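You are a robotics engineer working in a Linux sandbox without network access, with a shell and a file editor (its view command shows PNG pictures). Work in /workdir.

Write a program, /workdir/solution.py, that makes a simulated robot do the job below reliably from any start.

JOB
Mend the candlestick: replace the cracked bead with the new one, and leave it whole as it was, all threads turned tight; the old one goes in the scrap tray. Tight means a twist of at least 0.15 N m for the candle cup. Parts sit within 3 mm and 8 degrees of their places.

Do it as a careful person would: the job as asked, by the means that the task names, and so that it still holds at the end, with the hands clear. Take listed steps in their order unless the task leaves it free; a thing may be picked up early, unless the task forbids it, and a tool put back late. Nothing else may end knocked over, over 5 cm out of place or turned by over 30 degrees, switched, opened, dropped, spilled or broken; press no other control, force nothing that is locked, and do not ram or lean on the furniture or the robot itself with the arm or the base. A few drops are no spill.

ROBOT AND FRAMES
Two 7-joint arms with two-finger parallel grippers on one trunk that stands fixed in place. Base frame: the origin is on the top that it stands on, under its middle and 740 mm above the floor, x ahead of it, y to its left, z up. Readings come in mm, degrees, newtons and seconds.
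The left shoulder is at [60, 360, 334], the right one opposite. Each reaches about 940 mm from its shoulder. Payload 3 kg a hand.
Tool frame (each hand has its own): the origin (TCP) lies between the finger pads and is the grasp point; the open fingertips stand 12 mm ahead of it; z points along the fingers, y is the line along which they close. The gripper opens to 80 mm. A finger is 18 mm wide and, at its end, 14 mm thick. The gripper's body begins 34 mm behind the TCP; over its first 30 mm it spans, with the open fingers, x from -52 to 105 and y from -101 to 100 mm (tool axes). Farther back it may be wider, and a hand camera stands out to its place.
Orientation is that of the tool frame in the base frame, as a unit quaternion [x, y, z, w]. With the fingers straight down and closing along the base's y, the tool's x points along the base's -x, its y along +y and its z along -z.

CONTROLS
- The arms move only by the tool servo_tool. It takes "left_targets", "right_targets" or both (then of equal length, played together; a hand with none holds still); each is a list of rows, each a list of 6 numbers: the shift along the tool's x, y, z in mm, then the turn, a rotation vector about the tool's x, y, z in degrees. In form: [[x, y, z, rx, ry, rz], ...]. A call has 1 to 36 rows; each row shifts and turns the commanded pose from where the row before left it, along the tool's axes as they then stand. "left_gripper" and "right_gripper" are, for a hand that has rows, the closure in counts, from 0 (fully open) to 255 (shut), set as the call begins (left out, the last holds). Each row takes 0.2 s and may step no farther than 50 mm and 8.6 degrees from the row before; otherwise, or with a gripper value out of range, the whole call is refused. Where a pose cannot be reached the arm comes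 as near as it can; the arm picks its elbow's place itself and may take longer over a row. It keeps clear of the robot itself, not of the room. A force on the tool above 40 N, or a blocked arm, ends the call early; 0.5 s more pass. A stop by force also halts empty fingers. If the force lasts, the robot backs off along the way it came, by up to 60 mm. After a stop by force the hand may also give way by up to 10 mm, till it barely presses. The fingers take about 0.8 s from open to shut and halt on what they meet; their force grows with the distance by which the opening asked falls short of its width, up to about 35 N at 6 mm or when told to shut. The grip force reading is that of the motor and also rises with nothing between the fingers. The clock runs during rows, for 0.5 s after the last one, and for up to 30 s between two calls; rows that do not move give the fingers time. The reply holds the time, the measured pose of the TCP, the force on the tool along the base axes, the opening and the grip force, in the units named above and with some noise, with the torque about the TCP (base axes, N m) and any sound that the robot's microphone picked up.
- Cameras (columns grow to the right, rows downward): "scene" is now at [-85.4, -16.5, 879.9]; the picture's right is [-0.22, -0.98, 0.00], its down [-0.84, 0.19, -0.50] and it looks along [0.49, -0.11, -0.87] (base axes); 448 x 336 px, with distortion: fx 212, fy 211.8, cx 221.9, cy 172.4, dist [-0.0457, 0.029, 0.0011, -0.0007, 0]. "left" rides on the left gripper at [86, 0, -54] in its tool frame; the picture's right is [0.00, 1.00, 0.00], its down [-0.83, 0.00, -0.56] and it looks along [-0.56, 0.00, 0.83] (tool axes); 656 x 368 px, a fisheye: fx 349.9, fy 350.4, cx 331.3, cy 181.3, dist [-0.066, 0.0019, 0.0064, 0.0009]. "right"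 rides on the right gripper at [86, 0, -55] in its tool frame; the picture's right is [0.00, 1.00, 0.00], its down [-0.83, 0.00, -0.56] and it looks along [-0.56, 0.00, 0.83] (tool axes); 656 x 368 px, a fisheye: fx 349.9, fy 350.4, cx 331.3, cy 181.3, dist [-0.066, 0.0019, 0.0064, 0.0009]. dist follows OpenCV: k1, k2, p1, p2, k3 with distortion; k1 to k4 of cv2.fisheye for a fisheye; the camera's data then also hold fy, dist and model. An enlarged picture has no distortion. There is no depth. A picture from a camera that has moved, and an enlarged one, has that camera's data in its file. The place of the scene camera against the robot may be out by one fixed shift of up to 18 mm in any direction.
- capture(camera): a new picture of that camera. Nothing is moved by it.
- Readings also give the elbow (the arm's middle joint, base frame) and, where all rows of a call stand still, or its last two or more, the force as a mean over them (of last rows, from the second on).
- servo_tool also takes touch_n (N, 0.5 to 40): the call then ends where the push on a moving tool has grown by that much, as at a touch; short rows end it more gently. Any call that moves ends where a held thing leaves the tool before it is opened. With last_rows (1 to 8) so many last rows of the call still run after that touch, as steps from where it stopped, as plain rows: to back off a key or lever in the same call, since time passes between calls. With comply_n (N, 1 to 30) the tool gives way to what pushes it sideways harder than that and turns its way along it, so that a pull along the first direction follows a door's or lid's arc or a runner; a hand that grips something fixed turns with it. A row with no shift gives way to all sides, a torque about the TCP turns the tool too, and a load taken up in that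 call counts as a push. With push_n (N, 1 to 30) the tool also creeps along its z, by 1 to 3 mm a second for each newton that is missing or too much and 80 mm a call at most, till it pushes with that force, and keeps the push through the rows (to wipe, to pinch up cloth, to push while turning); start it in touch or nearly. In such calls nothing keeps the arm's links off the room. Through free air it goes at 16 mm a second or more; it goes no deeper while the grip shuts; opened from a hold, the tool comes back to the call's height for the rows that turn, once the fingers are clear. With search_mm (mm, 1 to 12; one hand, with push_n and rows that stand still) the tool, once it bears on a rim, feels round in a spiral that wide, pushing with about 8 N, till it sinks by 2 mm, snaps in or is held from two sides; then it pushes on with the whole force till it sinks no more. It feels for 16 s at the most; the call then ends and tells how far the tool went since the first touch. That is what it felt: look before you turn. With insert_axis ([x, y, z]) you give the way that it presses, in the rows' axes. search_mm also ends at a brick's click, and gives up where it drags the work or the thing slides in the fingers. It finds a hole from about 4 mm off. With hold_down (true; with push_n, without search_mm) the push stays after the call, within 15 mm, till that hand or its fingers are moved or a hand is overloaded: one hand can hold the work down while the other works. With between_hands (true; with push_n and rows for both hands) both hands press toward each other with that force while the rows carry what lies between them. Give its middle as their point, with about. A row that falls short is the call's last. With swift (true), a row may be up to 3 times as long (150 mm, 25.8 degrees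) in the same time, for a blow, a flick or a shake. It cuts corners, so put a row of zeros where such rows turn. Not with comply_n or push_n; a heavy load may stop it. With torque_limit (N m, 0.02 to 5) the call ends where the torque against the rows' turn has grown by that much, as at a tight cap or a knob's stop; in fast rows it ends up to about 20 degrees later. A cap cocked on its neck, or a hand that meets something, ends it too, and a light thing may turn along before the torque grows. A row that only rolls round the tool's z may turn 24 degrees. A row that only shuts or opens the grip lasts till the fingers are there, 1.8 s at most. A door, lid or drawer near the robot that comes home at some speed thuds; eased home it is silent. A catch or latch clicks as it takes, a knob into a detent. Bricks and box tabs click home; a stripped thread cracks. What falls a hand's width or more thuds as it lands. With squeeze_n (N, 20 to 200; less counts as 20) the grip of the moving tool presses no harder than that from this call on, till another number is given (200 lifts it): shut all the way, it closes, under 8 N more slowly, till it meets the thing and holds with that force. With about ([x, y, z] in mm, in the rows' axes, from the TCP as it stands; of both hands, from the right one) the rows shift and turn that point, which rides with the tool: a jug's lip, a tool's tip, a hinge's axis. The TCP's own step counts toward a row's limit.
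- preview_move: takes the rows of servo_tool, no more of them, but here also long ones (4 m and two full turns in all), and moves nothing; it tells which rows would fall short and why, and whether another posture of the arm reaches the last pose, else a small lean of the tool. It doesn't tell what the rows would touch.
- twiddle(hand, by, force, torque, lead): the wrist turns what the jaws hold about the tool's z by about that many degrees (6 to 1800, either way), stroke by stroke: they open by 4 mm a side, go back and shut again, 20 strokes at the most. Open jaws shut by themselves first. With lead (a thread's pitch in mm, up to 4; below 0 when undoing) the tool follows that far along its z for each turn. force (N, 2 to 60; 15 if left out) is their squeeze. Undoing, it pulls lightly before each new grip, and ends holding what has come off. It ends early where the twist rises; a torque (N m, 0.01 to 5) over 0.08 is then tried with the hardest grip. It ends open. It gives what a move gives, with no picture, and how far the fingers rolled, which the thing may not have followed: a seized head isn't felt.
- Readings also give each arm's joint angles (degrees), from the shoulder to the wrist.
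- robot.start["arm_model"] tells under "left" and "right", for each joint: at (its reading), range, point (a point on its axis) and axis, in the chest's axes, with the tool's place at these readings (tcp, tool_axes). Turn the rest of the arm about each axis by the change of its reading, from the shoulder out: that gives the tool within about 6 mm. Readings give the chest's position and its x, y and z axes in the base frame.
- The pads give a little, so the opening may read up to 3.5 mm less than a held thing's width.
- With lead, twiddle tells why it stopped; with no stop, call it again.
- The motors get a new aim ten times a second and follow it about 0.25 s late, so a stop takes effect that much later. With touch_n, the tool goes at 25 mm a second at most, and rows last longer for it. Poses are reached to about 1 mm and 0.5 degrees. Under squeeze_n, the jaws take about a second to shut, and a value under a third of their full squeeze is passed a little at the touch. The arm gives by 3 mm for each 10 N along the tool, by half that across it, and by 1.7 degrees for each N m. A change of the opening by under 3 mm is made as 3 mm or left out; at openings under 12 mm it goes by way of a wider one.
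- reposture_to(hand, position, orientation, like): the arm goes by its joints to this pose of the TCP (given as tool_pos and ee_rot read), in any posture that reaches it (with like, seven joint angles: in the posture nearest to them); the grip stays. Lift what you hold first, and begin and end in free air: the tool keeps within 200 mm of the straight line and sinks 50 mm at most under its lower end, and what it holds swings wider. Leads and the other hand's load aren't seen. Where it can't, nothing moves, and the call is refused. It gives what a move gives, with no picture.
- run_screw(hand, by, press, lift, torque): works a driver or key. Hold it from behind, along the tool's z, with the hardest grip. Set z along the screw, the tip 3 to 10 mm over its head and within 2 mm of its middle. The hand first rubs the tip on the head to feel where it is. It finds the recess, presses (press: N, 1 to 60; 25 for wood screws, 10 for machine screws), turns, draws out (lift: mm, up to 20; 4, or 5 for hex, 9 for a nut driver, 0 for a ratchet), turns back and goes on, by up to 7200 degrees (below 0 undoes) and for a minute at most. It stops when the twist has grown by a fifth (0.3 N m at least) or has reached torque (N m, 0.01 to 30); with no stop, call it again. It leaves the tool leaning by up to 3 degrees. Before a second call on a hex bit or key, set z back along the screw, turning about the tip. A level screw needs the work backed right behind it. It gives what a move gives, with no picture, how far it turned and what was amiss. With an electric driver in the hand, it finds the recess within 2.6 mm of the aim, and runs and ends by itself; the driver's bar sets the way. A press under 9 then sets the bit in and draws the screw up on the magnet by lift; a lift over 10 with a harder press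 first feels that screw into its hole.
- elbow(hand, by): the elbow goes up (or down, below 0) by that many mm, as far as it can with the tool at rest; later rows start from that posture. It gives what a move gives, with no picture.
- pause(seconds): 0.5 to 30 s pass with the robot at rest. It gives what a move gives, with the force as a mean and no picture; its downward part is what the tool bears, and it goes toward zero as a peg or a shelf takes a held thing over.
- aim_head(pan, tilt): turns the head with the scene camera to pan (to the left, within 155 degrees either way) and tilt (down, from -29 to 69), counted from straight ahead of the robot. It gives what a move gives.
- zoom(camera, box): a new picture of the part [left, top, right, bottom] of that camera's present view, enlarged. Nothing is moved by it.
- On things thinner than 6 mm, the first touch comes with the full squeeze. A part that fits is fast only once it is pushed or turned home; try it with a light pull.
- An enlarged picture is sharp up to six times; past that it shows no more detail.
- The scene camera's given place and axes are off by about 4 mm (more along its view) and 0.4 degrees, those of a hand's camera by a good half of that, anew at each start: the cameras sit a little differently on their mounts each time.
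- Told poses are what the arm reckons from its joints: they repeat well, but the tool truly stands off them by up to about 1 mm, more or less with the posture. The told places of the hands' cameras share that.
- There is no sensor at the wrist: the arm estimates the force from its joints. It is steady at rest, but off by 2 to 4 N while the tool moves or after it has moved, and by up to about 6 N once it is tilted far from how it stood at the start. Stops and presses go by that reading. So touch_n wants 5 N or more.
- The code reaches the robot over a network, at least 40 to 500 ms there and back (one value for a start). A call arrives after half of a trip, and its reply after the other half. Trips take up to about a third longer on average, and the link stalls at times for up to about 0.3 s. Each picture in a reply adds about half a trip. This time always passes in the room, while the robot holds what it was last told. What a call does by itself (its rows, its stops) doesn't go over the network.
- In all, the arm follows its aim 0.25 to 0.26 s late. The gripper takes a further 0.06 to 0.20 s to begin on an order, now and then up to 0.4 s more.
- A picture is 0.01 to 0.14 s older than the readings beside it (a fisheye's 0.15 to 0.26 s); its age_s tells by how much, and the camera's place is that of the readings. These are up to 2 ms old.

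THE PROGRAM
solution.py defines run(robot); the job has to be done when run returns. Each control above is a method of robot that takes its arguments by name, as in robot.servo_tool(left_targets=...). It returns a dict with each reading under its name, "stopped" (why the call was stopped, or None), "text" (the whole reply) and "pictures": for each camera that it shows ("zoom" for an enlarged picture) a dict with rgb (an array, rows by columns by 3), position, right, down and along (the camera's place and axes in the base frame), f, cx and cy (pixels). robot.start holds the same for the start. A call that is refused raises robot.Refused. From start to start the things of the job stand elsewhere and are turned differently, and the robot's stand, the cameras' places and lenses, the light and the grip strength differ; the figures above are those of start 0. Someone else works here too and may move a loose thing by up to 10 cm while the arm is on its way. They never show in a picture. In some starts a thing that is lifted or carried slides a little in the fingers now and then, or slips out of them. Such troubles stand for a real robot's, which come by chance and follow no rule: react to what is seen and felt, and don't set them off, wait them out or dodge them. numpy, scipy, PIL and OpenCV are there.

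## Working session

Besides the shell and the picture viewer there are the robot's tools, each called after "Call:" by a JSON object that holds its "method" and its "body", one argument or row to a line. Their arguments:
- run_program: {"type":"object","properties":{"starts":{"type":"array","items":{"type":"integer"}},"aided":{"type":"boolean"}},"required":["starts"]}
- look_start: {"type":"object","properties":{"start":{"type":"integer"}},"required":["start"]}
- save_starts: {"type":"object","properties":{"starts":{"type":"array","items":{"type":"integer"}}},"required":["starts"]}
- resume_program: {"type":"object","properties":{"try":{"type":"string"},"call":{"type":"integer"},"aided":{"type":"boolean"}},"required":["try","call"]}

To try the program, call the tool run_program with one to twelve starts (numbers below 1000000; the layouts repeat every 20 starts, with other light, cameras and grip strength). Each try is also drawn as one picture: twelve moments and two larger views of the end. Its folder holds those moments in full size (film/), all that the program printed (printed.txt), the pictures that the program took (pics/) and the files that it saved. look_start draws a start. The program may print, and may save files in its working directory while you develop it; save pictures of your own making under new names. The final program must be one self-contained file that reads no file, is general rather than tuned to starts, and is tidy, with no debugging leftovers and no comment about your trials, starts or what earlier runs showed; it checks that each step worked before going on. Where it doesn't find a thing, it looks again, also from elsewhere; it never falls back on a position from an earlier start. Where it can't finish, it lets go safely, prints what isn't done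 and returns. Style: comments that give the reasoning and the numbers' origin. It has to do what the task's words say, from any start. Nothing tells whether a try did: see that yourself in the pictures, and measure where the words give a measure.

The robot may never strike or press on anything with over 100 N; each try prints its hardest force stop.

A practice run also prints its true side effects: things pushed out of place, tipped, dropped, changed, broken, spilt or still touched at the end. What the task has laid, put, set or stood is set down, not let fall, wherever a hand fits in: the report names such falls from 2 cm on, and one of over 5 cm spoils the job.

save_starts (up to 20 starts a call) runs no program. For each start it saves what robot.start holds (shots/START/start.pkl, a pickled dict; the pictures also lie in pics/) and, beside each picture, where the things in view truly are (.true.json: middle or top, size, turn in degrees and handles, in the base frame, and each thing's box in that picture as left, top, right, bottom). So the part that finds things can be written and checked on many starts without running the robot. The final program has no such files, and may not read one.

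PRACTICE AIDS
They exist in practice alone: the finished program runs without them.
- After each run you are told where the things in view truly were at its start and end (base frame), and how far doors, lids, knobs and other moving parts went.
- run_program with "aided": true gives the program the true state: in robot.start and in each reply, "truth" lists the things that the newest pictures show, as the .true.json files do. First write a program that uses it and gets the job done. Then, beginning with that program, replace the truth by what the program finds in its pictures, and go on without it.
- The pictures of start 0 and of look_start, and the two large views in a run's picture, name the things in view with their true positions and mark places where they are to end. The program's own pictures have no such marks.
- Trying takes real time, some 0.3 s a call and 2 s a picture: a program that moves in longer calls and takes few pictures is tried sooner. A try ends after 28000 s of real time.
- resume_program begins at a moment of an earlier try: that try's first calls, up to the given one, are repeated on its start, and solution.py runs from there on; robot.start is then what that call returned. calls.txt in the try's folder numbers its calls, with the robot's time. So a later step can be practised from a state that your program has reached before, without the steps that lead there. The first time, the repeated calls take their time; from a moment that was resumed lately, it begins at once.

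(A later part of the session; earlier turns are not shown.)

```bash
cd /workdir && cat dev/build.sh && cat dev/p1_vision.py
```

```text
#!/bin/sh
cd /workdir; cat dev/p1_vision.py dev/p2_find.py dev/p3_arm.py dev/p4_job.py dev/debug.py > solution.py; python3 -c "import ast;ast.parse(open('solution.py').read())"
import cv2
import numpy as np
from scipy.optimize import least_squares
from scipy.spatial.transform import Rotation

UP = np.array([0.0, 0.0, 1.0])


def unit(v):
    v = np.asarray(v, float)
    return v / np.linalg.norm(v, axis=-1, keepdims=True)


def turn(rotvec_degrees):
    return Rotation.from_rotvec(rotvec_degrees, degrees=True).as_matrix()


def angle(a, b):
    return np.degrees(np.arccos(np.clip(unit(a) @ unit(b), -1, 1)))


def frame_about(axis):
    """Some right-handed frame whose z is the given axis."""
    x = unit(np.cross(axis, [0, 1, 0] if abs(axis[1]) < 0.9 else [1, 0, 0]))
    return np.column_stack([x, np.cross(axis, x), axis])


def ball(radius, half_height):
    """Profile of a sphere that is cut flat at both ends."""
    lat = np.linspace(-1, 1, 17) * np.arcsin(half_height / radius)
    return list(zip(radius * np.cos(lat), radius * np.sin(lat)))


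class Part:
    """A turned part: its colour class and its profile, (radius, height) from below."""

    def __init__(self, name, colour, profile):
        self.name, self.colour = name, colour
        self.profile = np.array(profile, float)
        self.radius, self.half = self.profile.max(axis=0)

    def rings(self, centre, axis):
        phi = np.radians(np.arange(0, 360, 10))
        circle = np.stack([np.cos(phi), np.sin(phi), 0 * phi], 1)
        local = self.profile[:, :1, None] * circle + self.profile[:, 1:, None] * UP
        return centre + local @ frame_about(axis).T

    def limb(self, eye):
        """Points and outward normals of the outline seen from eye, all in the part's frame."""
        corner = np.vstack([[0, self.profile[0, 1]], self.profile, [0, self.profile[-1, 1]]])
        side = np.diff(corner, axis=0)
        normal = unit(side[:, ::-1] * [1, -1])
        rho, bearing = np.hypot(eye[0], eye[1]) + 1e-6, np.arctan2(eye[1], eye[0])
        # A face is turned to the eye where slope * cos(phi) > level.
        slope = normal[:, 0] * rho
        level = (normal * corner[:-1]).sum(1) - normal[:, 1] * eye[2]
        points, normals = [], []

        def spun(rz, phi):
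            return np.stack(np.broadcast_arrays(rz[..., 0] * np.cos(phi + bearing),
                                                rz[..., 0] * np.sin(phi + bearing), rz[..., 1]), -1)

        for i in range(1, len(side)):
            if abs(level[i]) < abs(slope[i]):  # the two straight flanks of a cone or cylinder
                count = int(np.linalg.norm(side[i])) + 1
                along = corner[i] + side[i] * (np.arange(count)[:, None] + 0.5) / count
                for phi in np.array([-1, 1]) * np.arccos(level[i] / slope[i]):
                    points.append(spun(along, phi))
                    normals.append(np.tile(spun(normal[i], phi), (count, 1)))
            if side[i - 1, 0] * side[i, 1] > side[i - 1, 1] * side[i, 0]:  # arcs of a convex edge
                phi = np.linspace(-np.pi, np.pi, int(5 * corner[i, 0]) + 8, endpoint=False)
                before, after = (slope[k] * np.cos(phi) - level[k] for k in (i - 1, i))
                on = before * after < 0
                mix = np.abs(after[on, None]) * normal[i - 1] + np.abs(before[on, None]) * normal[i]
                points.append(spun(corner[i], phi[on]))
                normals.append(spun(unit(mix), phi[on]))
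        return np.vstack(points), np.vstack(normals)


# Profiles in mm as the outlines measure in the hand camera. Heights count from the middle
# of a part, those of the foot from the table.
FOOT = Part("foot", "gold", [(42, 0), (42, 3.8), (14, 12), (11, 24)])
TEAL = Part("teal bead", "teal", ball(19.7, 17))
RED = Part("red bead", "red", ball(18.4, 16))
YELLOW = Part("yellow bead", "gold", [(7.5, -12), (16.9, -0.9), (16.9, 0.9), (7.5, 12)])
CUP = Part("cup", "gold", [(11.6, -19), (11.6, -7), (20.9, -4), (20.9, -2), (13.2, -2), (13.2, 19)])
SEAT = {TEAL: 41.0, RED: 90.0, YELLOW: 118.0, CUP: 149.0}  # height of each middle on the whole candlestick
ROD_TOP = 139.0
TRAY = (130.0, 110.0, 22.0)  # length, width and height of either tray
TRAY_FLOOR = 4.0


class View:
    """A picture, its camera model and its colour maps."""

    def __init__(self, picture, wood=None, mount=np.zeros(6)):
        self.picture = picture
        self.remount(mount)
        self.rgb = cv2.GaussianBlur(picture["rgb"].astype(np.float32), (0, 0), 0.8)
        self.size = self.rgb.shape[:2]
        self.wood = self.table_colour() if wood is None else wood
        # Colours are taken against the table top, which removes the camera's cast; the
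        # added 10 keeps the grain of dark pixels from reading as colour.
        log = np.log(self.rgb + 10) - np.log(self.wood + 10)
        self.warm, self.golden = log[..., 0] - log[..., 1], log[..., 1] - log[..., 2]
        self.masks = {"red": (self.warm > 0.4) & (self.golden < 0.25),
                      "teal": self.warm < -0.5,
                      "gold": self.golden > 0.35}

    def remount(self, mount):
        """Corrects the told camera pose by a shift (mm) and a turn (degrees) in its own axes."""
        told = np.column_stack([self.picture[k] for k in ("right", "down", "along")])
        self.eye = self.picture["position"] + told @ mount[:3]
        self.axes = told @ turn(mount[3:])

    def table_colour(self):
        x, y = np.meshgrid(np.arange(120, 420, 6), np.arange(-300, 300, 6))
        uv = self.project(np.stack([x, y, 0 * x], -1).reshape(-1, 3))
        u, v = uv[self.shows(uv)].astype(int).T
        return np.median(self.rgb[v, u], axis=0)

    def distort(self, local):
        pic = self.picture
        x, y, z = np.moveaxis(local, -1, 0)
        if pic.get("model") == "fisheye":
            r = np.hypot(x, y) + 1e-9
            t = np.minimum(np.arctan2(r, z), 1.6)
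            scale = t * np.polyval([*pic["dist"][::-1], 1], t * t) / r
            x, y = x * scale, y * scale
        else:
            x, y = x / z, y / z
            if "dist" in pic:
                k1, k2, p1, p2, k3 = pic["dist"]
                r2 = x * x + y * y
                scale = np.polyval([k3, k2, k1, 1], r2)
                x, y = (x * scale + 2 * p1 * x * y + p2 * (r2 + 2 * x * x),
                        y * scale + 2 * p2 * x * y + p1 * (r2 + 2 * y * y))
        return np.stack([pic["cx"] + pic["f"] * x, pic["cy"] + pic.get("fy", pic["f"]) * y], -1)

    def project(self, points):
        return self.distort((np.asarray(points, float) - self.eye) @ self.axes)

    def shows(self, uv, border=2):
        return ((uv >= border) & (uv < np.array(self.size[::-1]) - 1 - border)).all(-1)

    def on_level(self, uv, z):
        """Where the ray through a pixel meets the level z."""
        fit = least_squares(lambda xy: self.distort(np.array([*xy, 1.0])) - uv, [0.0, 0.0])
        ray = self.axes @ [*fit.x, 1.0]
        return self.eye + ray * (z - self.eye[2]) / min(ray[2], -1e-3)

    def sample(self, image, uv):
        uv = uv.astype(np.float32)
        return cv2.remap(image.astype(np.float32), uv[..., 0], uv[..., 1], cv2.INTER_LINEAR,
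                         borderMode=cv2.BORDER_REPLICATE)

    def silhouette(self, part, centre, axis=UP):
        rings = np.round(16 * self.project(part.rings(centre, axis))).astype(np.int32)
        mask = np.zeros(self.size, np.uint8)
        for low, high in zip(rings, rings[1:]):
            cv2.fillConvexPoly(mask, cv2.convexHull(np.vstack([low, high])), 1, shift=4)
        return mask > 0

    def edges(self, part, centre, axis, reach):
        """Looks up to reach mm across the expected outline for the edge of the part's colour.

        Returns the outline points that have such an edge (part's frame), the edge pixels,
        their normals and the share of the outline in view that they make up.
        """
        frame = frame_about(axis)
        local, outward = part.limb((self.eye - centre) @ frame)
        points = centre + local @ frame.T
        uv = self.project(points)
        normal = self.project(points + outward @ frame.T) - uv
        scale = np.median(np.linalg.norm(normal, axis=1))
        normal = unit(normal)
        outer = self.sample(self.silhouette(part, centre, axis), (uv + 2.5 * normal)[None])[0] < 0.5
        keep = outer & self.shows(uv, 4)
        local, uv, normal = local[keep], uv[keep], normal[keep]
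        if len(uv) == 0:
            return local, uv, normal, 0.0
        steps = np.arange(-int(2 * reach * scale) - 7, int(2 * reach * scale) + 8) / 2
        line = uv[:, None] + steps[:, None] * normal[:, None]
        # The edge is placed on a difference of channels, which is nil on wood in light and
        # shade alike and, being linear, falls fastest on the true outline despite blur.
        plus, minus = {"red": (0, 1), "teal": (1, 0), "gold": (1, 2)}[part.colour]
        rgb = self.sample(self.rgb, line) / self.wood
        level = rgb[..., plus] - rgb[..., minus]
        fall = level[:, 3:-5] - level[:, 5:-3]
        member = self.sample(self.masks[part.colour], line) > 0.5
        steps = steps[4:-4]
        score = fall * (member[:, :-8] & ~member[:, 8:]) / (1 + (steps / steps[-1]) ** 2)
        best = np.clip(score.argmax(1), 2, len(steps) - 3)
        rows = np.arange(len(uv))
        found = score[rows, best] > 0.01
        near = best[:, None] + np.arange(-2, 3)
        weight = np.maximum(fall[rows[:, None], near], 1e-6) ** 3
        shift = (weight * steps[near]).sum(1) / weight.sum(1)
        return local[found], (uv + shift[:, None] * normal)[found], normal[found], found.mean()


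def fit_outlines(scene, spread, reaches=(8, 4, 2, 1)):
    """Fits parameters, starting from nought, so that outlines lie on their edges.

    scene(x) lists (view, part, centre, axis); spread is how far each parameter may be off.
    Returns the parameters and, for each entry, the share of its outline that matched.
    """
    x = np.zeros(len(spread))
    for reach in reaches:
        matches = [view.edges(part, centre, axis, reach) for view, part, centre, axis in scene(x)]
        frames = [frame_about(axis) for *_, axis in scene(x)]

        def misses(x):
            out = []
            for (view, _, centre, axis), frame, (local, uv, normal, _) in zip(scene(x), frames, matches):
                frame = turn(np.degrees(np.cross(frame[:, 2], axis))) @ frame
                out.append(((view.project(centre + local @ frame.T) - uv) * normal).sum(1))
            return out

        def cost(x):
            miss = np.concatenate(misses(x))
            # Cauchy's loss: cracks, highlights and things in front give stray edges.
            width = 0.6 * reach
            return np.append(np.sign(miss) * width * np.sqrt(np.log1p((miss / width) ** 2)), 2 * x / spread)

        x = least_squares(cost, x, x_scale=spread, max_nfev=15).x
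    shares = [match[3] * np.mean(np.abs(miss) < 1.2) if len(miss) else 0.0
              for match, miss in zip(matches, misses(x))]
    return x, shares
```

```bash
cd /workdir && cat dev/p2_find.py && cat dev/p3_arm.py
```

```text
def flat(offset):
    return np.linalg.norm(np.asarray(offset)[..., :2], axis=-1)


def blobs(view, mask, z, least, most):
    """Patches of mask on the table whose size, at height z, is that of a disc of a radius
    between least and most. Returns (place, patch) for each, the largest first."""
    count, labels, stats, middles = cv2.connectedComponentsWithStats(mask.astype(np.uint8))
    found = []
    for i in sorted(range(1, count), key=lambda i: -stats[i, cv2.CC_STAT_AREA])[:12]:
        place = view.on_level(middles[i], z)
        radius = np.sqrt(stats[i, cv2.CC_STAT_AREA] / np.pi) * np.linalg.norm(place - view.eye) / view.picture["f"]
        if least < radius < most and -50 < place[0] < 620 and -560 < place[1] < 480:
            found.append((place, labels == i))
    return found


def level_map(view, z, step, box=(60, 640, -560, 480)):
    """The picture redrawn as a map of the level z: the points, their pixels, which are in view."""
    x, y = np.meshgrid(np.arange(box[0], box[1], step), np.arange(box[2], box[3], step), indexing="ij")
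    points = np.stack([x, y, 0 * x + z], -1).astype(float)
    uv = view.project(points)
    return points, uv, view.shows(uv)


def table_edge(view):
    """The x of the table's front edge, where the pale top gives way to the darker floor."""
    points, uv, _ = level_map(view, 0, 4, (340, 680, -300, 300))
    profile = np.median(view.sample(view.rgb[..., 2], uv), axis=1)
    return points[np.argmax(profile[:-4] - profile[4:]) + 2, 0, 0]


def find_tray(view, dark, near=None, hidden=None):
    """The dark (scrap) or white (spares) tray, as (middle, yaw), or None.

    Both are greyer than the wood. A rectangle of their size, with a band of table around
    it, is slid and turned over a map of the level of half their height.
    """
    step = 4
    points, uv, seen = level_map(view, TRAY[2] / 2, step)
    light = view.rgb.sum(-1)
    light /= np.median(light[np.abs(view.warm) + np.abs(view.golden) < 0.12])
    grey = (view.warm + view.golden < -0.13) & (view.warm > -0.4)
    vote = 2 * view.sample(grey & (light < 1.05 if dark else light > 1.05), uv) - 1
    if hidden is not None:
        seen &= view.sample(hidden, uv) < 0.5
    vote *= seen
    x, y = np.meshgrid(*[np.arange(-108, 109, step)] * 2, indexing="ij")
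    best = (0.0, None)
    for yaw in range(0, 180, 6):
        c, s = np.cos(np.radians(yaw)), np.sin(np.radians(yaw))
        out = np.maximum(np.abs(c * x + s * y) - TRAY[0] / 2, np.abs(c * y - s * x) - TRAY[1] / 2)
        inside, band = out < 0, (out >= 0) & (out < 20)
        kernel = (inside / inside.sum() - band / band.sum()).astype(np.float32) / 2
        score = cv2.filter2D(vote, -1, kernel, borderType=cv2.BORDER_CONSTANT)
        if near is not None:
            score *= flat(points - near) < 170
        at = np.unravel_index(score.argmax(), score.shape)
        if score[at] > best[0]:
            best = (score[at], (points[at] * [1, 1, 0], yaw))
    return best[1] if best[0] > 0.5 else None


def tray_gap(tray, points):
    """Level distance from a tray's rim, below nought inside."""
    local = np.abs((points - tray[0]) @ turn(tray[1] * UP))
    return np.maximum(local[..., 0] - TRAY[0] / 2, local[..., 1] - TRAY[1] / 2)


def find_bore(view, part, centre):
    """The way that a bead's bore faces: where a dark disc lies in a lighter ring on the bead.

    Returns the axis, on the camera's side, and the contrast (log of the ratio of light).
    """
    u, v = np.meshgrid(*[np.arange(-80, 81, 1.5)] * 2)
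    swing = np.stack([u, v, 0 * u], -1)[np.hypot(u, v) <= 80]
    frames = frame_about(unit(view.eye - centre)) @ turn(swing)
    phi = np.radians(np.arange(0, 360, 30))
    rings = np.vstack([np.stack([r * np.cos(phi), r * np.sin(phi), 0 * phi + part.half], 1)
                       for r in (1.5, 3.2, 5.2, 6.5)])
    uv = view.project(centre + np.einsum("nij,kj->nki", frames, rings))
    light = np.log(view.sample(view.rgb[..., 0], uv) + 10)
    own = view.sample(view.masks[part.colour], uv[:, 24:]).mean(1)
    contrast = (light[:, 24:].mean(1) - light[:, :24].mean(1)) * own * view.shows(uv).all(1)
    return frames[contrast.argmax(), :, 2], contrast.max()


STILL = [0.0] * 6
PALM = 34.0  # the gripper's body begins this far behind the TCP


class Unfinished(Exception):
    """A step could not be done."""


def facing(yaw, tilt=0.0):
    """Fingers down and closing level; a tilt below nought lifts the camera's side."""
    return turn(yaw * UP) @ turn([0, -tilt, 0]) @ np.diag([-1.0, 1.0, -1.0])


def yaw_of(rotation):
    return np.degrees(np.arctan2(-rotation[0, 1], rotation[1, 1]))


def rotvec(rotation):
    return Rotation.from_matrix(rotation).as_rotvec(degrees=True)


def hand_points(opening):
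    """Points on the fingers, body, camera and wrist in the tool frame, for clearance checks."""
    def box(xs, ys, zs):
        return np.array([[x, y, z] for x in xs for y in ys for z in zs], float)

    tips, roots = opening / 2 + np.array([0, 7, 14]), opening / 2 + np.array([14, 28])
    return np.vstack([box((-9, 0, 9), [*tips, *-tips], (12, -8)), box((-10, 10), [*roots, *-roots], (-22,)),
                      box((-32, 0, 32), np.linspace(-101, 101, 13), (-PALM, -65, -100)),
                      box((-52,), (-22, 0, 22), (-54, -95)), box((60, 85, 105), (-16, 16), (-38, -70)),
                      box((-50, 0, 50), (-50, 0, 50), (-110, -160))])


class Arm:
    """One arm: its readings, its reach and its moves."""

    def __init__(self, robot, side):
        self.robot, self.side = robot, side
        self.reading = dict(robot.start)
        self.model = {k: np.array(v) for k, v in robot.start["arm_model"][side].items()}
        self.chest = np.array(robot.start["chest position"])
        self.shoulder = self.chest + self.model["point"][0]

    def call(self, name, **given):
        reply = getattr(self.robot, name)(**given)
        self.reading.update(reply)
        return reply

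    def read(self, name):
        return np.array(self.reading[f"{self.side}_{name}"], float)

    @property
    def position(self):
        return self.read("tool_pos")

    @property
    def rotation(self):
        return Rotation.from_quat(self.read("ee_rot")).as_matrix()

    @property
    def width(self):
        return float(self.read("gripper_width"))

    def bearing(self, point):
        return np.degrees(np.arctan2(point[1] - self.shoulder[1], point[0] - self.shoulder[0]))

    def heading(self, point, rotation):
        """The tool's yaw against the line from the shoulder. It is about the last joint's
        angle, so it is wrapped opposite the middle of that joint's range."""
        return (yaw_of(rotation) - self.bearing(point) + 225) % 360 - 225

    def joint_room(self, point, rotation):
        """Degrees to the nearest joint limit at a pose with the elbow up; below nought out of reach."""
        model = self.model
        joints = np.array([-self.bearing(point), 15, 0, 115, 0, 50, self.heading(point, rotation)])
        for _ in range(25):
            swing, shift, axes, pivots = np.eye(3), np.zeros(3), [], []
            for axis, pivot, change in zip(model["axis"], model["point"], joints - model["at"]):
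                axes.append(swing @ axis)
                pivots.append(swing @ pivot + shift)
                step = turn(axes[-1] * change)
                swing, shift = step @ swing, step @ (shift - pivots[-1]) + pivots[-1]
            tcp = swing @ model["tcp"] + shift
            # 5 mm weigh as much as a degree, which is so at 300 mm from a joint.
            miss = np.append((point - self.chest - tcp) / 5, rotvec(rotation @ (swing @ model["tool_axes"].T).T))
            if np.linalg.norm(miss) < 0.2:
                room = np.minimum(joints - model["range"][:, 0], model["range"][:, 1] - joints)
                return min(room.min(), joints[3] - 35)  # the arm is stretched straight at 27 degrees
            rates = np.hstack([np.radians(np.cross(axes, tcp - np.array(pivots))) / 5, axes]).T
            joints += np.clip(rates.T @ np.linalg.solve(rates @ rates.T + 0.003 * np.eye(6), miss), -20, 20)
        return -30 - np.linalg.norm(miss)

    def play(self, rows, opening=None, **options):
        """Runs rows, 36 to a call. Returns why they were cut short, or None."""
        if opening is not None:
            options[f"{self.side}_gripper"] = int(np.clip(round(255 * (1 - opening / 80)), 0, 255))
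        rows = np.asarray(rows, float).tolist()
        for first in range(0, len(rows), 36):
            reply = self.call("servo_tool", **{f"{self.side}_targets": rows[first:first + 36]}, **options)
            if reply["stopped"]:
                return reply["stopped"]
        return None

    def rows_through(self, stops, pace):
        """Rows along straight lines. Yaw and lean change apart, so that what is held stays
        upright and the last joint never has to pass its stop."""
        point, rotation, rows = self.position, self.rotation, []
        for goal, aim in stops:
            yaws = [self.bearing(p) + self.heading(p, r) for p, r in ((point, rotation), (goal, aim))]
            lean = turn(-yaws[0] * UP) @ rotation
            change = rotvec(lean.T @ turn(-yaws[1] * UP) @ aim)
            degrees = np.hypot(yaws[1] - yaws[0], np.linalg.norm(change))
            count = int(max(np.linalg.norm(goal - point) / pace, degrees / 8)) + 1
            step = (goal - point) / count
            for share in np.arange(1, count + 1) / count:
                then = turn((yaws[0] + share * (yaws[1] - yaws[0])) * UP) @ lean @ turn(share * change)
                rows.append([*(step @ rotation), *rotvec(rotation.T @ then)])
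                rotation = then
            point = goal
        return rows

    def move(self, *stops, pace=40, **options):
        """Moves through (point, rotation) stops at pace mm a row. The still row at the end
        lets the arm, which follows 0.25 s late, come to rest before it is read."""
        return self.play(self.rows_through(stops, pace) + [STILL], **options)

    def settle(self, point, rotation):
        """Takes out the millimetre or so by which a move misses."""
        for _ in range(3):
            if np.linalg.norm(point - self.position) < 0.45 and np.linalg.norm(rotvec(self.rotation.T @ rotation)) < 0.3:
                break
            self.move((point, rotation), pace=10)

    def roll_rows(self, degrees, pace=23.5):
        """Rows about the tool's own axis; above nought is clockwise from above."""
        count = int(abs(degrees) / pace) + 1
        return [[0, 0, 0, 0, 0, degrees / count]] * count

    def roll_to(self, heading, **options):
        return self.play(self.roll_rows(self.heading(self.position, self.rotation) - heading) + [STILL], **options)

    def grip(self, opening):
        return self.play([STILL], opening=opening)

    def twist(self):
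        """The torque about the upright, as the mean of four readings: each has 0.05 N m of noise."""
        return np.mean([self.call("pause", seconds=0.5)[f"{self.side}_torque"][2] for _ in range(4)])
```

```bash
cd /workdir && cat dev/p4_job.py && cat dev/debug.py
```

```text
TRAVEL = 195.0  # TCP height at which the fingers pass over the cup, and a held cup over the rod
AHEAD = {CUP: 12.0, YELLOW: 1.0, RED: 6.0}  # how far a part's middle lies beyond the TCP in the grip
WIDTH = {CUP: 27.2, YELLOW: 32.0, RED: 37.5}  # what the opening reads on it
HEADINGS = range(-180, 91, 15)
STROKE = (-180.0, 90.0)  # headings between which the wrist turns the cup, 29 degrees inside its stops


class Slipped(Exception):
    """The held part has left the fingers."""


class Job:
    def __init__(self, robot):
        self.robot = robot
        self.arm = Arm(robot, "left")
        self.mount = np.zeros(6)
        self.wood = None
        self.stick = self.scrap = self.spares = self.edge = None
        self.loose = {}
        self.held = None
        start = robot.start["pictures"]["left"]
        axes = np.column_stack([start[k] for k in ("right", "down", "along")])
        self.tool_in_camera = ((self.arm.position - start["position"]) @ axes, axes.T @ self.arm.rotation)

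    # Looking

    def look(self):
        view = View(self.arm.call("capture", camera="left")["pictures"]["left"], self.wood, self.mount)
        if self.wood is None:
            self.wood = view.wood
        return view

    def tool_pose(self, view):
        axes = np.column_stack([view.picture[k] for k in ("right", "down", "along")])
        return view.picture["position"] + axes @ self.tool_in_camera[0], axes @ self.tool_in_camera[1]

    def overview(self):
        """The table from the head, enlarged: plainly, a bead is only eight pixels wide."""
        whole = View(self.arm.call("capture", camera="scene")["pictures"]["scene"])
        uv = whole.project([[x, y, 0] for x in (60, 560) for y in (-520, 400)])
        box = np.clip([*uv.min(0), *uv.max(0)], 0, np.tile(whole.size[::-1], 2))
        return View(self.arm.call("zoom", camera="scene", box=box.round().tolist())["pictures"]["zoom"], whole.wood)

    def survey(self):
        whole = View(self.robot.start["pictures"]["scene"])
        self.edge = table_edge(whole)
        view = self.overview()
        self.scrap, self.spares = find_tray(view, True), find_tray(view, False)
        self.stick = blobs(view, view.masks["teal"], SEAT[TEAL], 6, 25)[0][0] * [1, 1, 0]
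        self.loose["new"] = [p for p, _ in blobs(view, view.masks["red"], 20, 12, 26) if flat(p - self.stick) > 60][0]

    def see_stick(self, view):
        """Measures where the foot stands; returns whether it was seen."""
        guesses = [(self.stick, (4, 2, 1))] + [(place * [1, 1, 0], (20, 10, 4, 2, 1))
                                               for place, _ in blobs(view, view.masks["teal"], SEAT[TEAL], 6, 28)]
        for guess, reaches in guesses:
            x, shares = fit_outlines(lambda x: [(view, FOOT, guess + [*x, 0], UP)], np.array([30.0, 30.0]), reaches)
            if shares[0] > 0.4:
                self.stick = guess + [*x, 0]
                return True
        return False

    def hover(self, rotation=None):
        """Brings the hand over the candlestick, wherever that now stands. Returns the view."""
        for _ in range(4):
            aim = rotation if rotation is not None else self.plan(self.stick + TRAVEL * UP, on_rod=True)
            self.travel(self.stick + TRAVEL * UP, aim)
            view, before = self.look(), self.stick
            if not self.see_stick(view):
                raise Unfinished("the candlestick was not found")
            if flat(self.stick - before) < 10:
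                return view
        raise Unfinished("the candlestick does not stay in place")

    def calibrate(self):
        """Finds how the hand camera really sits from views of the foot and cup all round."""
        views = []
        self.hover(facing(self.arm.bearing(self.stick) + 60))
        for heading in (60, -60, STROKE[0]):
            self.arm.roll_to(heading)
            views.append(self.look())
            self.see_stick(views[-1])
        self.arm.move((self.stick + (SEAT[CUP] + AHEAD[CUP]) * UP, facing(yaw_of(self.arm.rotation))), pace=15, opening=60)
        views.append(self.look())

        def scene(x):
            foot = self.stick + [*x[6:], 0]
            for view in views:
                view.remount(x[:6])
            return [(view, part, foot + z * UP, UP) for view in views for part, z in ((FOOT, 0), (CUP, SEAT[CUP]))]

        x, shares = fit_outlines(scene, np.array([3, 3, 4, 0.3, 0.3, 0.3, 10, 10]))
        self.mount, self.stick = x[:6], self.stick + [*x[6:], 0]
        log("mount", x, shares)

    def on_rod(self, view, part, around=None, spread=3.0):
        """The height of a part's middle on the rod, or None if it isn't near its seat."""
        guess = self.stick + (SEAT[part] if around is None else around) * UP
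        x, shares = fit_outlines(lambda x: [(view, part, guess + x, UP)], np.array([0.15, 0.15, spread]), (5, 2, 1))
        log("on_rod", part.name, guess[2] + x[2], x, shares)
        return guess[2] + x[2] if shares[0] > 0.25 else None

    def measure(self, view, part, centre, axis, spread):
        """Refines a part's middle and axis; spread (mm) is how far the middle may be off
        along the columns of a frame. Returns them and the share of the outline that matched."""
        frame = frame_about(axis)
        lean = 0.15 if part is not RED else 0.001
        x, shares = fit_outlines(lambda x: [(view, part, centre + spread @ x[:3], unit(frame @ [x[3], x[4], 1]))],
                                 np.array([1, 1, 1, lean, lean]), (10, 5, 2, 1))
        centre, axis = centre + spread @ x[:3], unit(frame @ [x[3], x[4], 1])
        if part is RED:  # a ball's outline tells nothing of its axis
            bore, contrast = find_bore(view, part, centre)
            if contrast > 0.3:
                axis = bore
            x, shares = fit_outlines(lambda x: [(view, part, centre + spread @ x, axis)], np.ones(3), (2, 1))
            centre = centre + spread @ x
        return centre, axis, shares[0]

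    def see_held(self, view):
        """Measures anew how the held part sits in the tool frame."""
        part, centre, axis = self.held
        point, rotation = self.tool_pose(view)
        centre, axis, share = self.measure(view, part, point + rotation @ centre, rotation @ axis,
                                           rotation @ np.diag([6, 1, 6]))
        self.held = (part, (centre - point) @ rotation, axis @ rotation)
        log("held", part.name, self.held[1], np.degrees(self.held[2][:2]), share)
        if share < 0.3:
            raise Unfinished(f"the {part.name} was not seen in the fingers")

    # Planning and moving

    def clearance(self, point, rotation, opening, on_rod, but):
        points = point + hand_points(opening) @ rotation.T
        # The robot's own feet and the head's mast, then what stands on the table: (place, radius, top).
        posts = [(self.arm.shoulder, 110, 400), (self.arm.shoulder * [1, -1, 1], 110, 400), (np.zeros(3), 50, 900)]
        posts += [(place, 22, 40) for name, place in self.loose.items() if name != but]
        if not on_rod:
            posts += [(self.stick, 22, 170), (self.stick, 42, 12)]
        gaps = [np.maximum(flat(points - place) - radius, points[:, 2] - top) for place, radius, top in posts]
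        gaps += [np.maximum(np.abs(tray_gap(tray, points) + 2) - 3, points[:, 2] - TRAY[2])
                 for tray in (self.scrap, self.spares) if tray]
        return np.min(gaps)

    def plan(self, middle, ahead=0.0, tilts=(0,), opening=60, on_rod=False, but=None):
        """The tool's rotation for working with the point middle ahead of the TCP: room for the
        hand counts most, then room in the joints, then a short way from where it is now."""
        now = self.arm.heading(self.arm.position, self.arm.rotation)
        options = []
        for rank, tilt in enumerate(tilts):
            for heading in HEADINGS:
                rotation = facing(self.arm.bearing(middle) + heading, tilt)
                point = middle - ahead * rotation[:, 2]
                gap = self.clearance(point, rotation, opening, on_rod, but)
                options.append((4 * min(gap, 12) - 0.04 * abs(heading - now) - 12 * rank, point, rotation))
        best = (-np.inf, None)
        for score, point, rotation in sorted(options, key=lambda option: -option[0]):
            if score + 22 <= best[0]:
                break
            room = min(self.arm.joint_room(p, rotation) for p in (point, np.append(point[:2], TRAVEL)))
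            score += min(room, 22) - 100 * (room < 4)
            if score > best[0]:
                best = (score, rotation)
        log("plan", middle, best[0], self.arm.heading(middle, best[1]), angle(best[1][:, 2], -UP))
        return best[1]

    def checked(self, stopped):
        """After a move: is the part still in the fingers, and did the hand run free?"""
        if self.held and (abs(self.arm.width - WIDTH[self.held[0]]) > 6 or "left the tool" in (stopped or "")):
            raise Slipped(stopped)
        if stopped:
            raise Unfinished(stopped)

    def travel(self, point, rotation, **options):
        """Goes up, over everything, and down to a pose."""
        here = self.arm.position
        stops = [(point, rotation)]
        if flat(point - here) > 12 or np.linalg.norm(rotvec(self.arm.rotation.T @ rotation)) > 10:
            stops = [(np.append(point[:2], max(point[2], TRAVEL)), rotation)] + stops * int(point[2] < TRAVEL)
            if here[2] < TRAVEL - 3:
                stops.insert(0, (np.append(here[:2], TRAVEL), self.arm.rotation))
        self.checked(self.arm.move(*stops, pace=28 if self.held else 42, **options))

    def clasp(self, part, middle, axis=UP):
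        self.arm.grip(0)
        log("clasp", part.name, self.arm.width)
        if abs(self.arm.width - WIDTH[part]) > 3:
            self.arm.grip(60)
            return False
        self.held = (part, (middle - self.arm.position) @ self.arm.rotation, axis @ self.arm.rotation)
        return True

    def release(self, opening):
        self.held = None
        self.arm.grip(opening)

    def rise(self, height=TRAVEL, pace=30):
        self.checked(self.arm.move((np.append(self.arm.position[:2], height), self.arm.rotation), pace=pace))

    def free_spot(self):
        x, y = np.meshgrid(np.arange(130, self.edge - 70, 10), np.arange(-300, 280, 10))
        spots = np.stack([x, y, 0 * x], -1).reshape(-1, 3).astype(float)
        reach = flat(spots - self.arm.shoulder)
        room = [flat(spots - self.stick) - 145, reach - 360, 660 - reach, flat(spots) - 160,
                flat(spots - self.arm.shoulder * [1, -1, 1]) - 220]
        room += [tray_gap(tray, spots) - 65 for tray in (self.scrap, self.spares) if tray]
        room += [flat(spots - place) - 100 for place in self.loose.values()]
        score = np.minimum(np.min(room, axis=0), 5) - 0.03 * flat(spots - self.stick) + 0.04 * np.minimum(self.edge - spots[:, 0], 200)
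        return spots[score.argmax()]

    # Steps

    def lower(self, middle, rotation):
        """Lowers the held part until it bears, with its middle at about the given point."""
        point = middle - rotation @ self.held[1]
        self.travel(point + 9 * UP, rotation)
        stopped = self.arm.move((point - 7 * UP, rotation), pace=3, touch_n=6)
        log("lowered", self.arm.position - point, stopped and stopped[:60])

    def park(self, name):
        part = self.held[0]
        middle = self.free_spot() + part.half * UP
        self.lower(middle, self.plan(middle, AHEAD[part]))
        self.release(58)
        self.loose[name] = middle
        self.rise()

    def take_cup(self, heading, height):
        """Grips the cup on the rod with the wrist at a heading. Returns the cup's height."""
        self.arm.roll_to(heading, opening=48)
        view = self.look()
        if not self.see_stick(view):
            raise Unfinished("the foot was lost from view")
        height = self.on_rod(view, CUP, height)
        self.arm.settle(self.stick + (height + AHEAD[CUP]) * UP, facing(self.arm.bearing(self.stick) + heading))
        if not self.clasp(CUP, self.stick + height * UP):
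            raise Unfinished("the cup could not be gripped")
        return height

    def unscrew(self):
        height = self.seat = self.take_cup(STROKE[0], SEAT[CUP])
        for stroke in range(16):
            span = STROKE[1] - STROKE[0]
            if stroke == 0:
                rows = [[0, 0, 2.5, 0, 0, 0]] * 2 + self.arm.roll_rows(-40, 8) + [[0, 0, -3.5, 0, 0, 0]] + self.arm.roll_rows(40 - span)
            else:
                rows = [[0, 0, 1.5, 0, 0, 0]] + self.arm.roll_rows(-span)
            self.checked(self.arm.play(rows + [[0, 0, -2.25, 0, 0, 0]]))
            if height + 0.75 > self.seat + 5.5:
                before = self.arm.position[2]
                self.checked(self.arm.play([[0, 0, -1, 0, 0, 0]] * 3 + [STILL] * 3))
                log("pull", self.arm.position[2] - before, self.arm.read("mean force"))
                if self.arm.position[2] - before > 2.3:
                    self.rise(TRAVEL, pace=8)
                    view = self.look()
                    log("foot stayed", self.see_stick(view))
                    self.see_held(view)
                    return
                self.checked(self.arm.play([[0, 0, 3, 0, 0, 0]]))
            self.release(48)
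            height = self.take_cup(STROKE[0], height + 0.75)
        raise Unfinished("the cup does not come off")

    def take_off(self, part):
        view = self.hover()
        height = self.on_rod(view, part)
        tilt, ahead = (-50, 4.0) if part is RED else (0, AHEAD[part])
        middle = self.stick + SEAT[part] * UP
        rotation = self.plan(middle, ahead, (tilt,), on_rod=True)
        point = middle - ahead * rotation[:, 2]
        self.travel(point + 60 * UP, rotation, opening=62)
        log("stick", self.see_stick(self.look()), self.stick - middle)
        self.checked(self.arm.move((point, rotation), pace=15))
        self.arm.settle(point, rotation)
        if not self.clasp(part, middle):
            raise Unfinished(f"the {part.name} could not be gripped")
        self.rise(ROD_TOP + part.half + 30, pace=10)
        view = self.look()
        log("foot stayed", self.see_stick(view))
        self.see_held(view)

    def discard(self):
        middle = self.scrap[0] + (TRAY_FLOOR + 18) * UP
        rotation = self.plan(middle, 4, (-35,), opening=52)
        self.travel(middle * [1, 1, 0] + TRAVEL * UP + 40 * unit(rotation[:, 2] * [-1, -1, 0]), rotation)
        view = self.look()
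        self.scrap = find_tray(view, True, self.scrap[0])
        log("scrap", self.scrap)
        middle = self.scrap[0] + (TRAY_FLOOR + 18) * UP
        self.lower(middle, self.plan(middle, 4, (-35,), opening=52))
        self.release(52)
        self.loose["cracked"] = middle
        self.rise()
        self.look()

    def pick(self, name, part):
        middle = self.loose[name]
        rotation = self.plan(middle, AHEAD[part], (0, 15), but=name)
        for height in (TRAVEL, middle[2] + 75):
            self.travel(np.append(middle[:2], height), rotation, opening=60)
            view = self.look()
            seen = min(blobs(view, view.masks[part.colour], middle[2], 10, 30), key=lambda blob: flat(blob[0] - middle))[0]
            middle, axis, share = self.measure(view, part, seen, UP, np.diag([10, 10, 1.0]))
            log("pick", name, middle, np.degrees(axis[:2]), share)
        middle[2] = self.loose[name][2]
        point = middle - AHEAD[part] * rotation[:, 2]
        self.checked(self.arm.move((point, rotation), pace=20))
        self.arm.settle(point, rotation)
        if not self.clasp(part, middle):
            raise Unfinished(f"the {part.name} could not be gripped")
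        del self.loose[name]

    def upright(self, rotation):
        """The rotation, leaned so that the held part's axis is plumb."""
        axis = rotation @ self.held[2]
        return turn(unit(np.cross(axis, UP) + 1e-12) * angle(axis, UP)) @ rotation

    def put_on(self, heading=None):
        part = self.held[0]
        above = (ROD_TOP + part.half + 5) * UP
        tilt = -np.degrees(np.arctan2(self.held[2][0], -self.held[2][2]))
        rotation = self.plan(self.stick + above, AHEAD[part], (tilt,), on_rod=True) if heading is None else facing(self.arm.bearing(self.stick) + heading, tilt)
        for attempt in range(4):
            for extra in (20, 0):
                self.travel(self.stick + above + extra * UP - rotation @ self.held[1], rotation)
                view = self.look()
                log("stick", self.see_stick(view), self.stick)
                self.see_held(view)
                rotation = self.upright(rotation)
            self.arm.settle(self.stick + above - rotation @ self.held[1], rotation)
            goal = self.stick + (SEAT[part] - 3) * UP - rotation @ self.held[1]
            goal[2] = max(goal[2], ROD_TOP - PALM + 2.5)
            stopped = self.arm.move((goal, rotation), pace=4, touch_n=6)
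            height = (self.arm.position + self.arm.rotation @ self.held[1])[2]
            log("put_on", height, self.arm.position - goal, self.arm.read("wrist_force"), stopped and stopped[:60])
            if height < ROD_TOP + part.half - 2:
                return height
        raise Unfinished(f"the {part.name} would not go on the rod")

    def screw_down(self, height):
        span = STROKE[1] - STROKE[0]
        for stroke in range(16):
            left = 360 * (height - self.seat) - 120
            if left > 40:
                by = min(span, left)
                rows = self.arm.roll_rows(by)
                rows = [[0, 0, 1.5, 0, 0, 0]] + rows[:len(rows) // 2] + [[0, 0, by / 360, 0, 0, 0]] + rows[len(rows) // 2:]
                self.checked(self.arm.play(rows + [[0, 0, -1.5, 0, 0, 0]]))
                log("down", by, self.arm.read("torque")[2])
                height -= by / 360
                self.release(48)
            else:
                self.arm.play([STILL] * 4, push_n=25)
                stopped = self.arm.play(self.arm.roll_rows(span - 1, 7.5), push_n=25, torque_limit=0.33)
                log("turned", STROKE[1] - self.arm.heading(self.arm.position, self.arm.rotation), stopped and stopped[:80])
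                twist = self.arm.twist()
                self.release(48)
                twist -= self.arm.twist()
                log("twist", twist)
                if twist > 0.28:
                    return
            height = self.take_cup(STROKE[1], height)
        raise Unfinished("the cup is not tight")

    def mend(self):
        self.survey()
        right = Arm(self.robot, "right")
        aside = right.shoulder * [1, 1, 0] + [240, -380, 430]
        right.play(right.rows_through([(aside, facing(-60))], 48))
        self.calibrate()
        self.unscrew()
        self.park("cup")
        self.take_off(YELLOW)
        self.park("yellow")
        self.take_off(RED)
        self.discard()
        for name, part in (("new", RED), ("yellow", YELLOW)):
            self.pick(name, part)
            self.put_on()
            self.release(58)
            self.rise()
            view = self.look()
            self.see_stick(view)
            self.on_rod(view, part)
        self.pick("cup", CUP)
        self.screw_down(self.put_on(STROKE[1]))
        self.rise(TRAVEL + 20)
        view = self.look()
        self.see_stick(view)
        self.on_rod(view, CUP)


def run(robot):
    Job(robot).mend()


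# ---- debug harness (not part of the final program) ----
import time as _time
_LAST = {}
def _fmt(v):
    if isinstance(v, (np.ndarray, list, tuple)):
        return "[" + " ".join(_fmt(x) for x in v) + "]"
    if isinstance(v, (float, np.floating)):
        return f"{v:.2f}"
    return str(v)
def log(*a):
    t = ""
    if "truth" in _LAST:
        T = {x["name"]: x for x in _LAST["truth"] if "centre" in x}
        t = " ||" + "".join(f" {k}{[int(v) for v in T[n]['centre']]}y{T[n]['yaw']:.0f}" + (f"t{T[n]['tilt']}" if T[n]["tilt"] else "")
                            for k, n in (("F", "candlestick foot"), ("C", "candle cup"), ("Y", "large yellow bead"), ("K", "cracked bead"), ("N", "new bead")) if n in T).replace(" ", " ").replace(", ", ",")
    with open("log.txt", "a") as f:
        f.write(f"{_LAST.get('n', 0)} {_LAST.get('time_s', 0)} " + " ".join(_fmt(x) for x in a) + t + "\n")
class _Spy:
    def __init__(self, robot):
        self._r, self.start, self.Refused = robot, robot.start, robot.Refused
    def __getattr__(self, name):
        def call(**given):
            reply = getattr(self._r, name)(**given)
            _LAST.update(reply); _LAST["n"] = _LAST.get("n", 0) + 1
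            odd = [l[:160] for l in reply["text"].split("\n") if any(w in l for w in ("heard", "out of reach", "short by", "left the tool", "passed its limit", "blocked"))]
            if odd: log("!!", name, odd, reply.get("left_joint angles"))
            return reply
        return call
_run = run
def run(robot):
    _run(_Spy(robot))
    print("cpu", round(_time.process_time(), 1))
```

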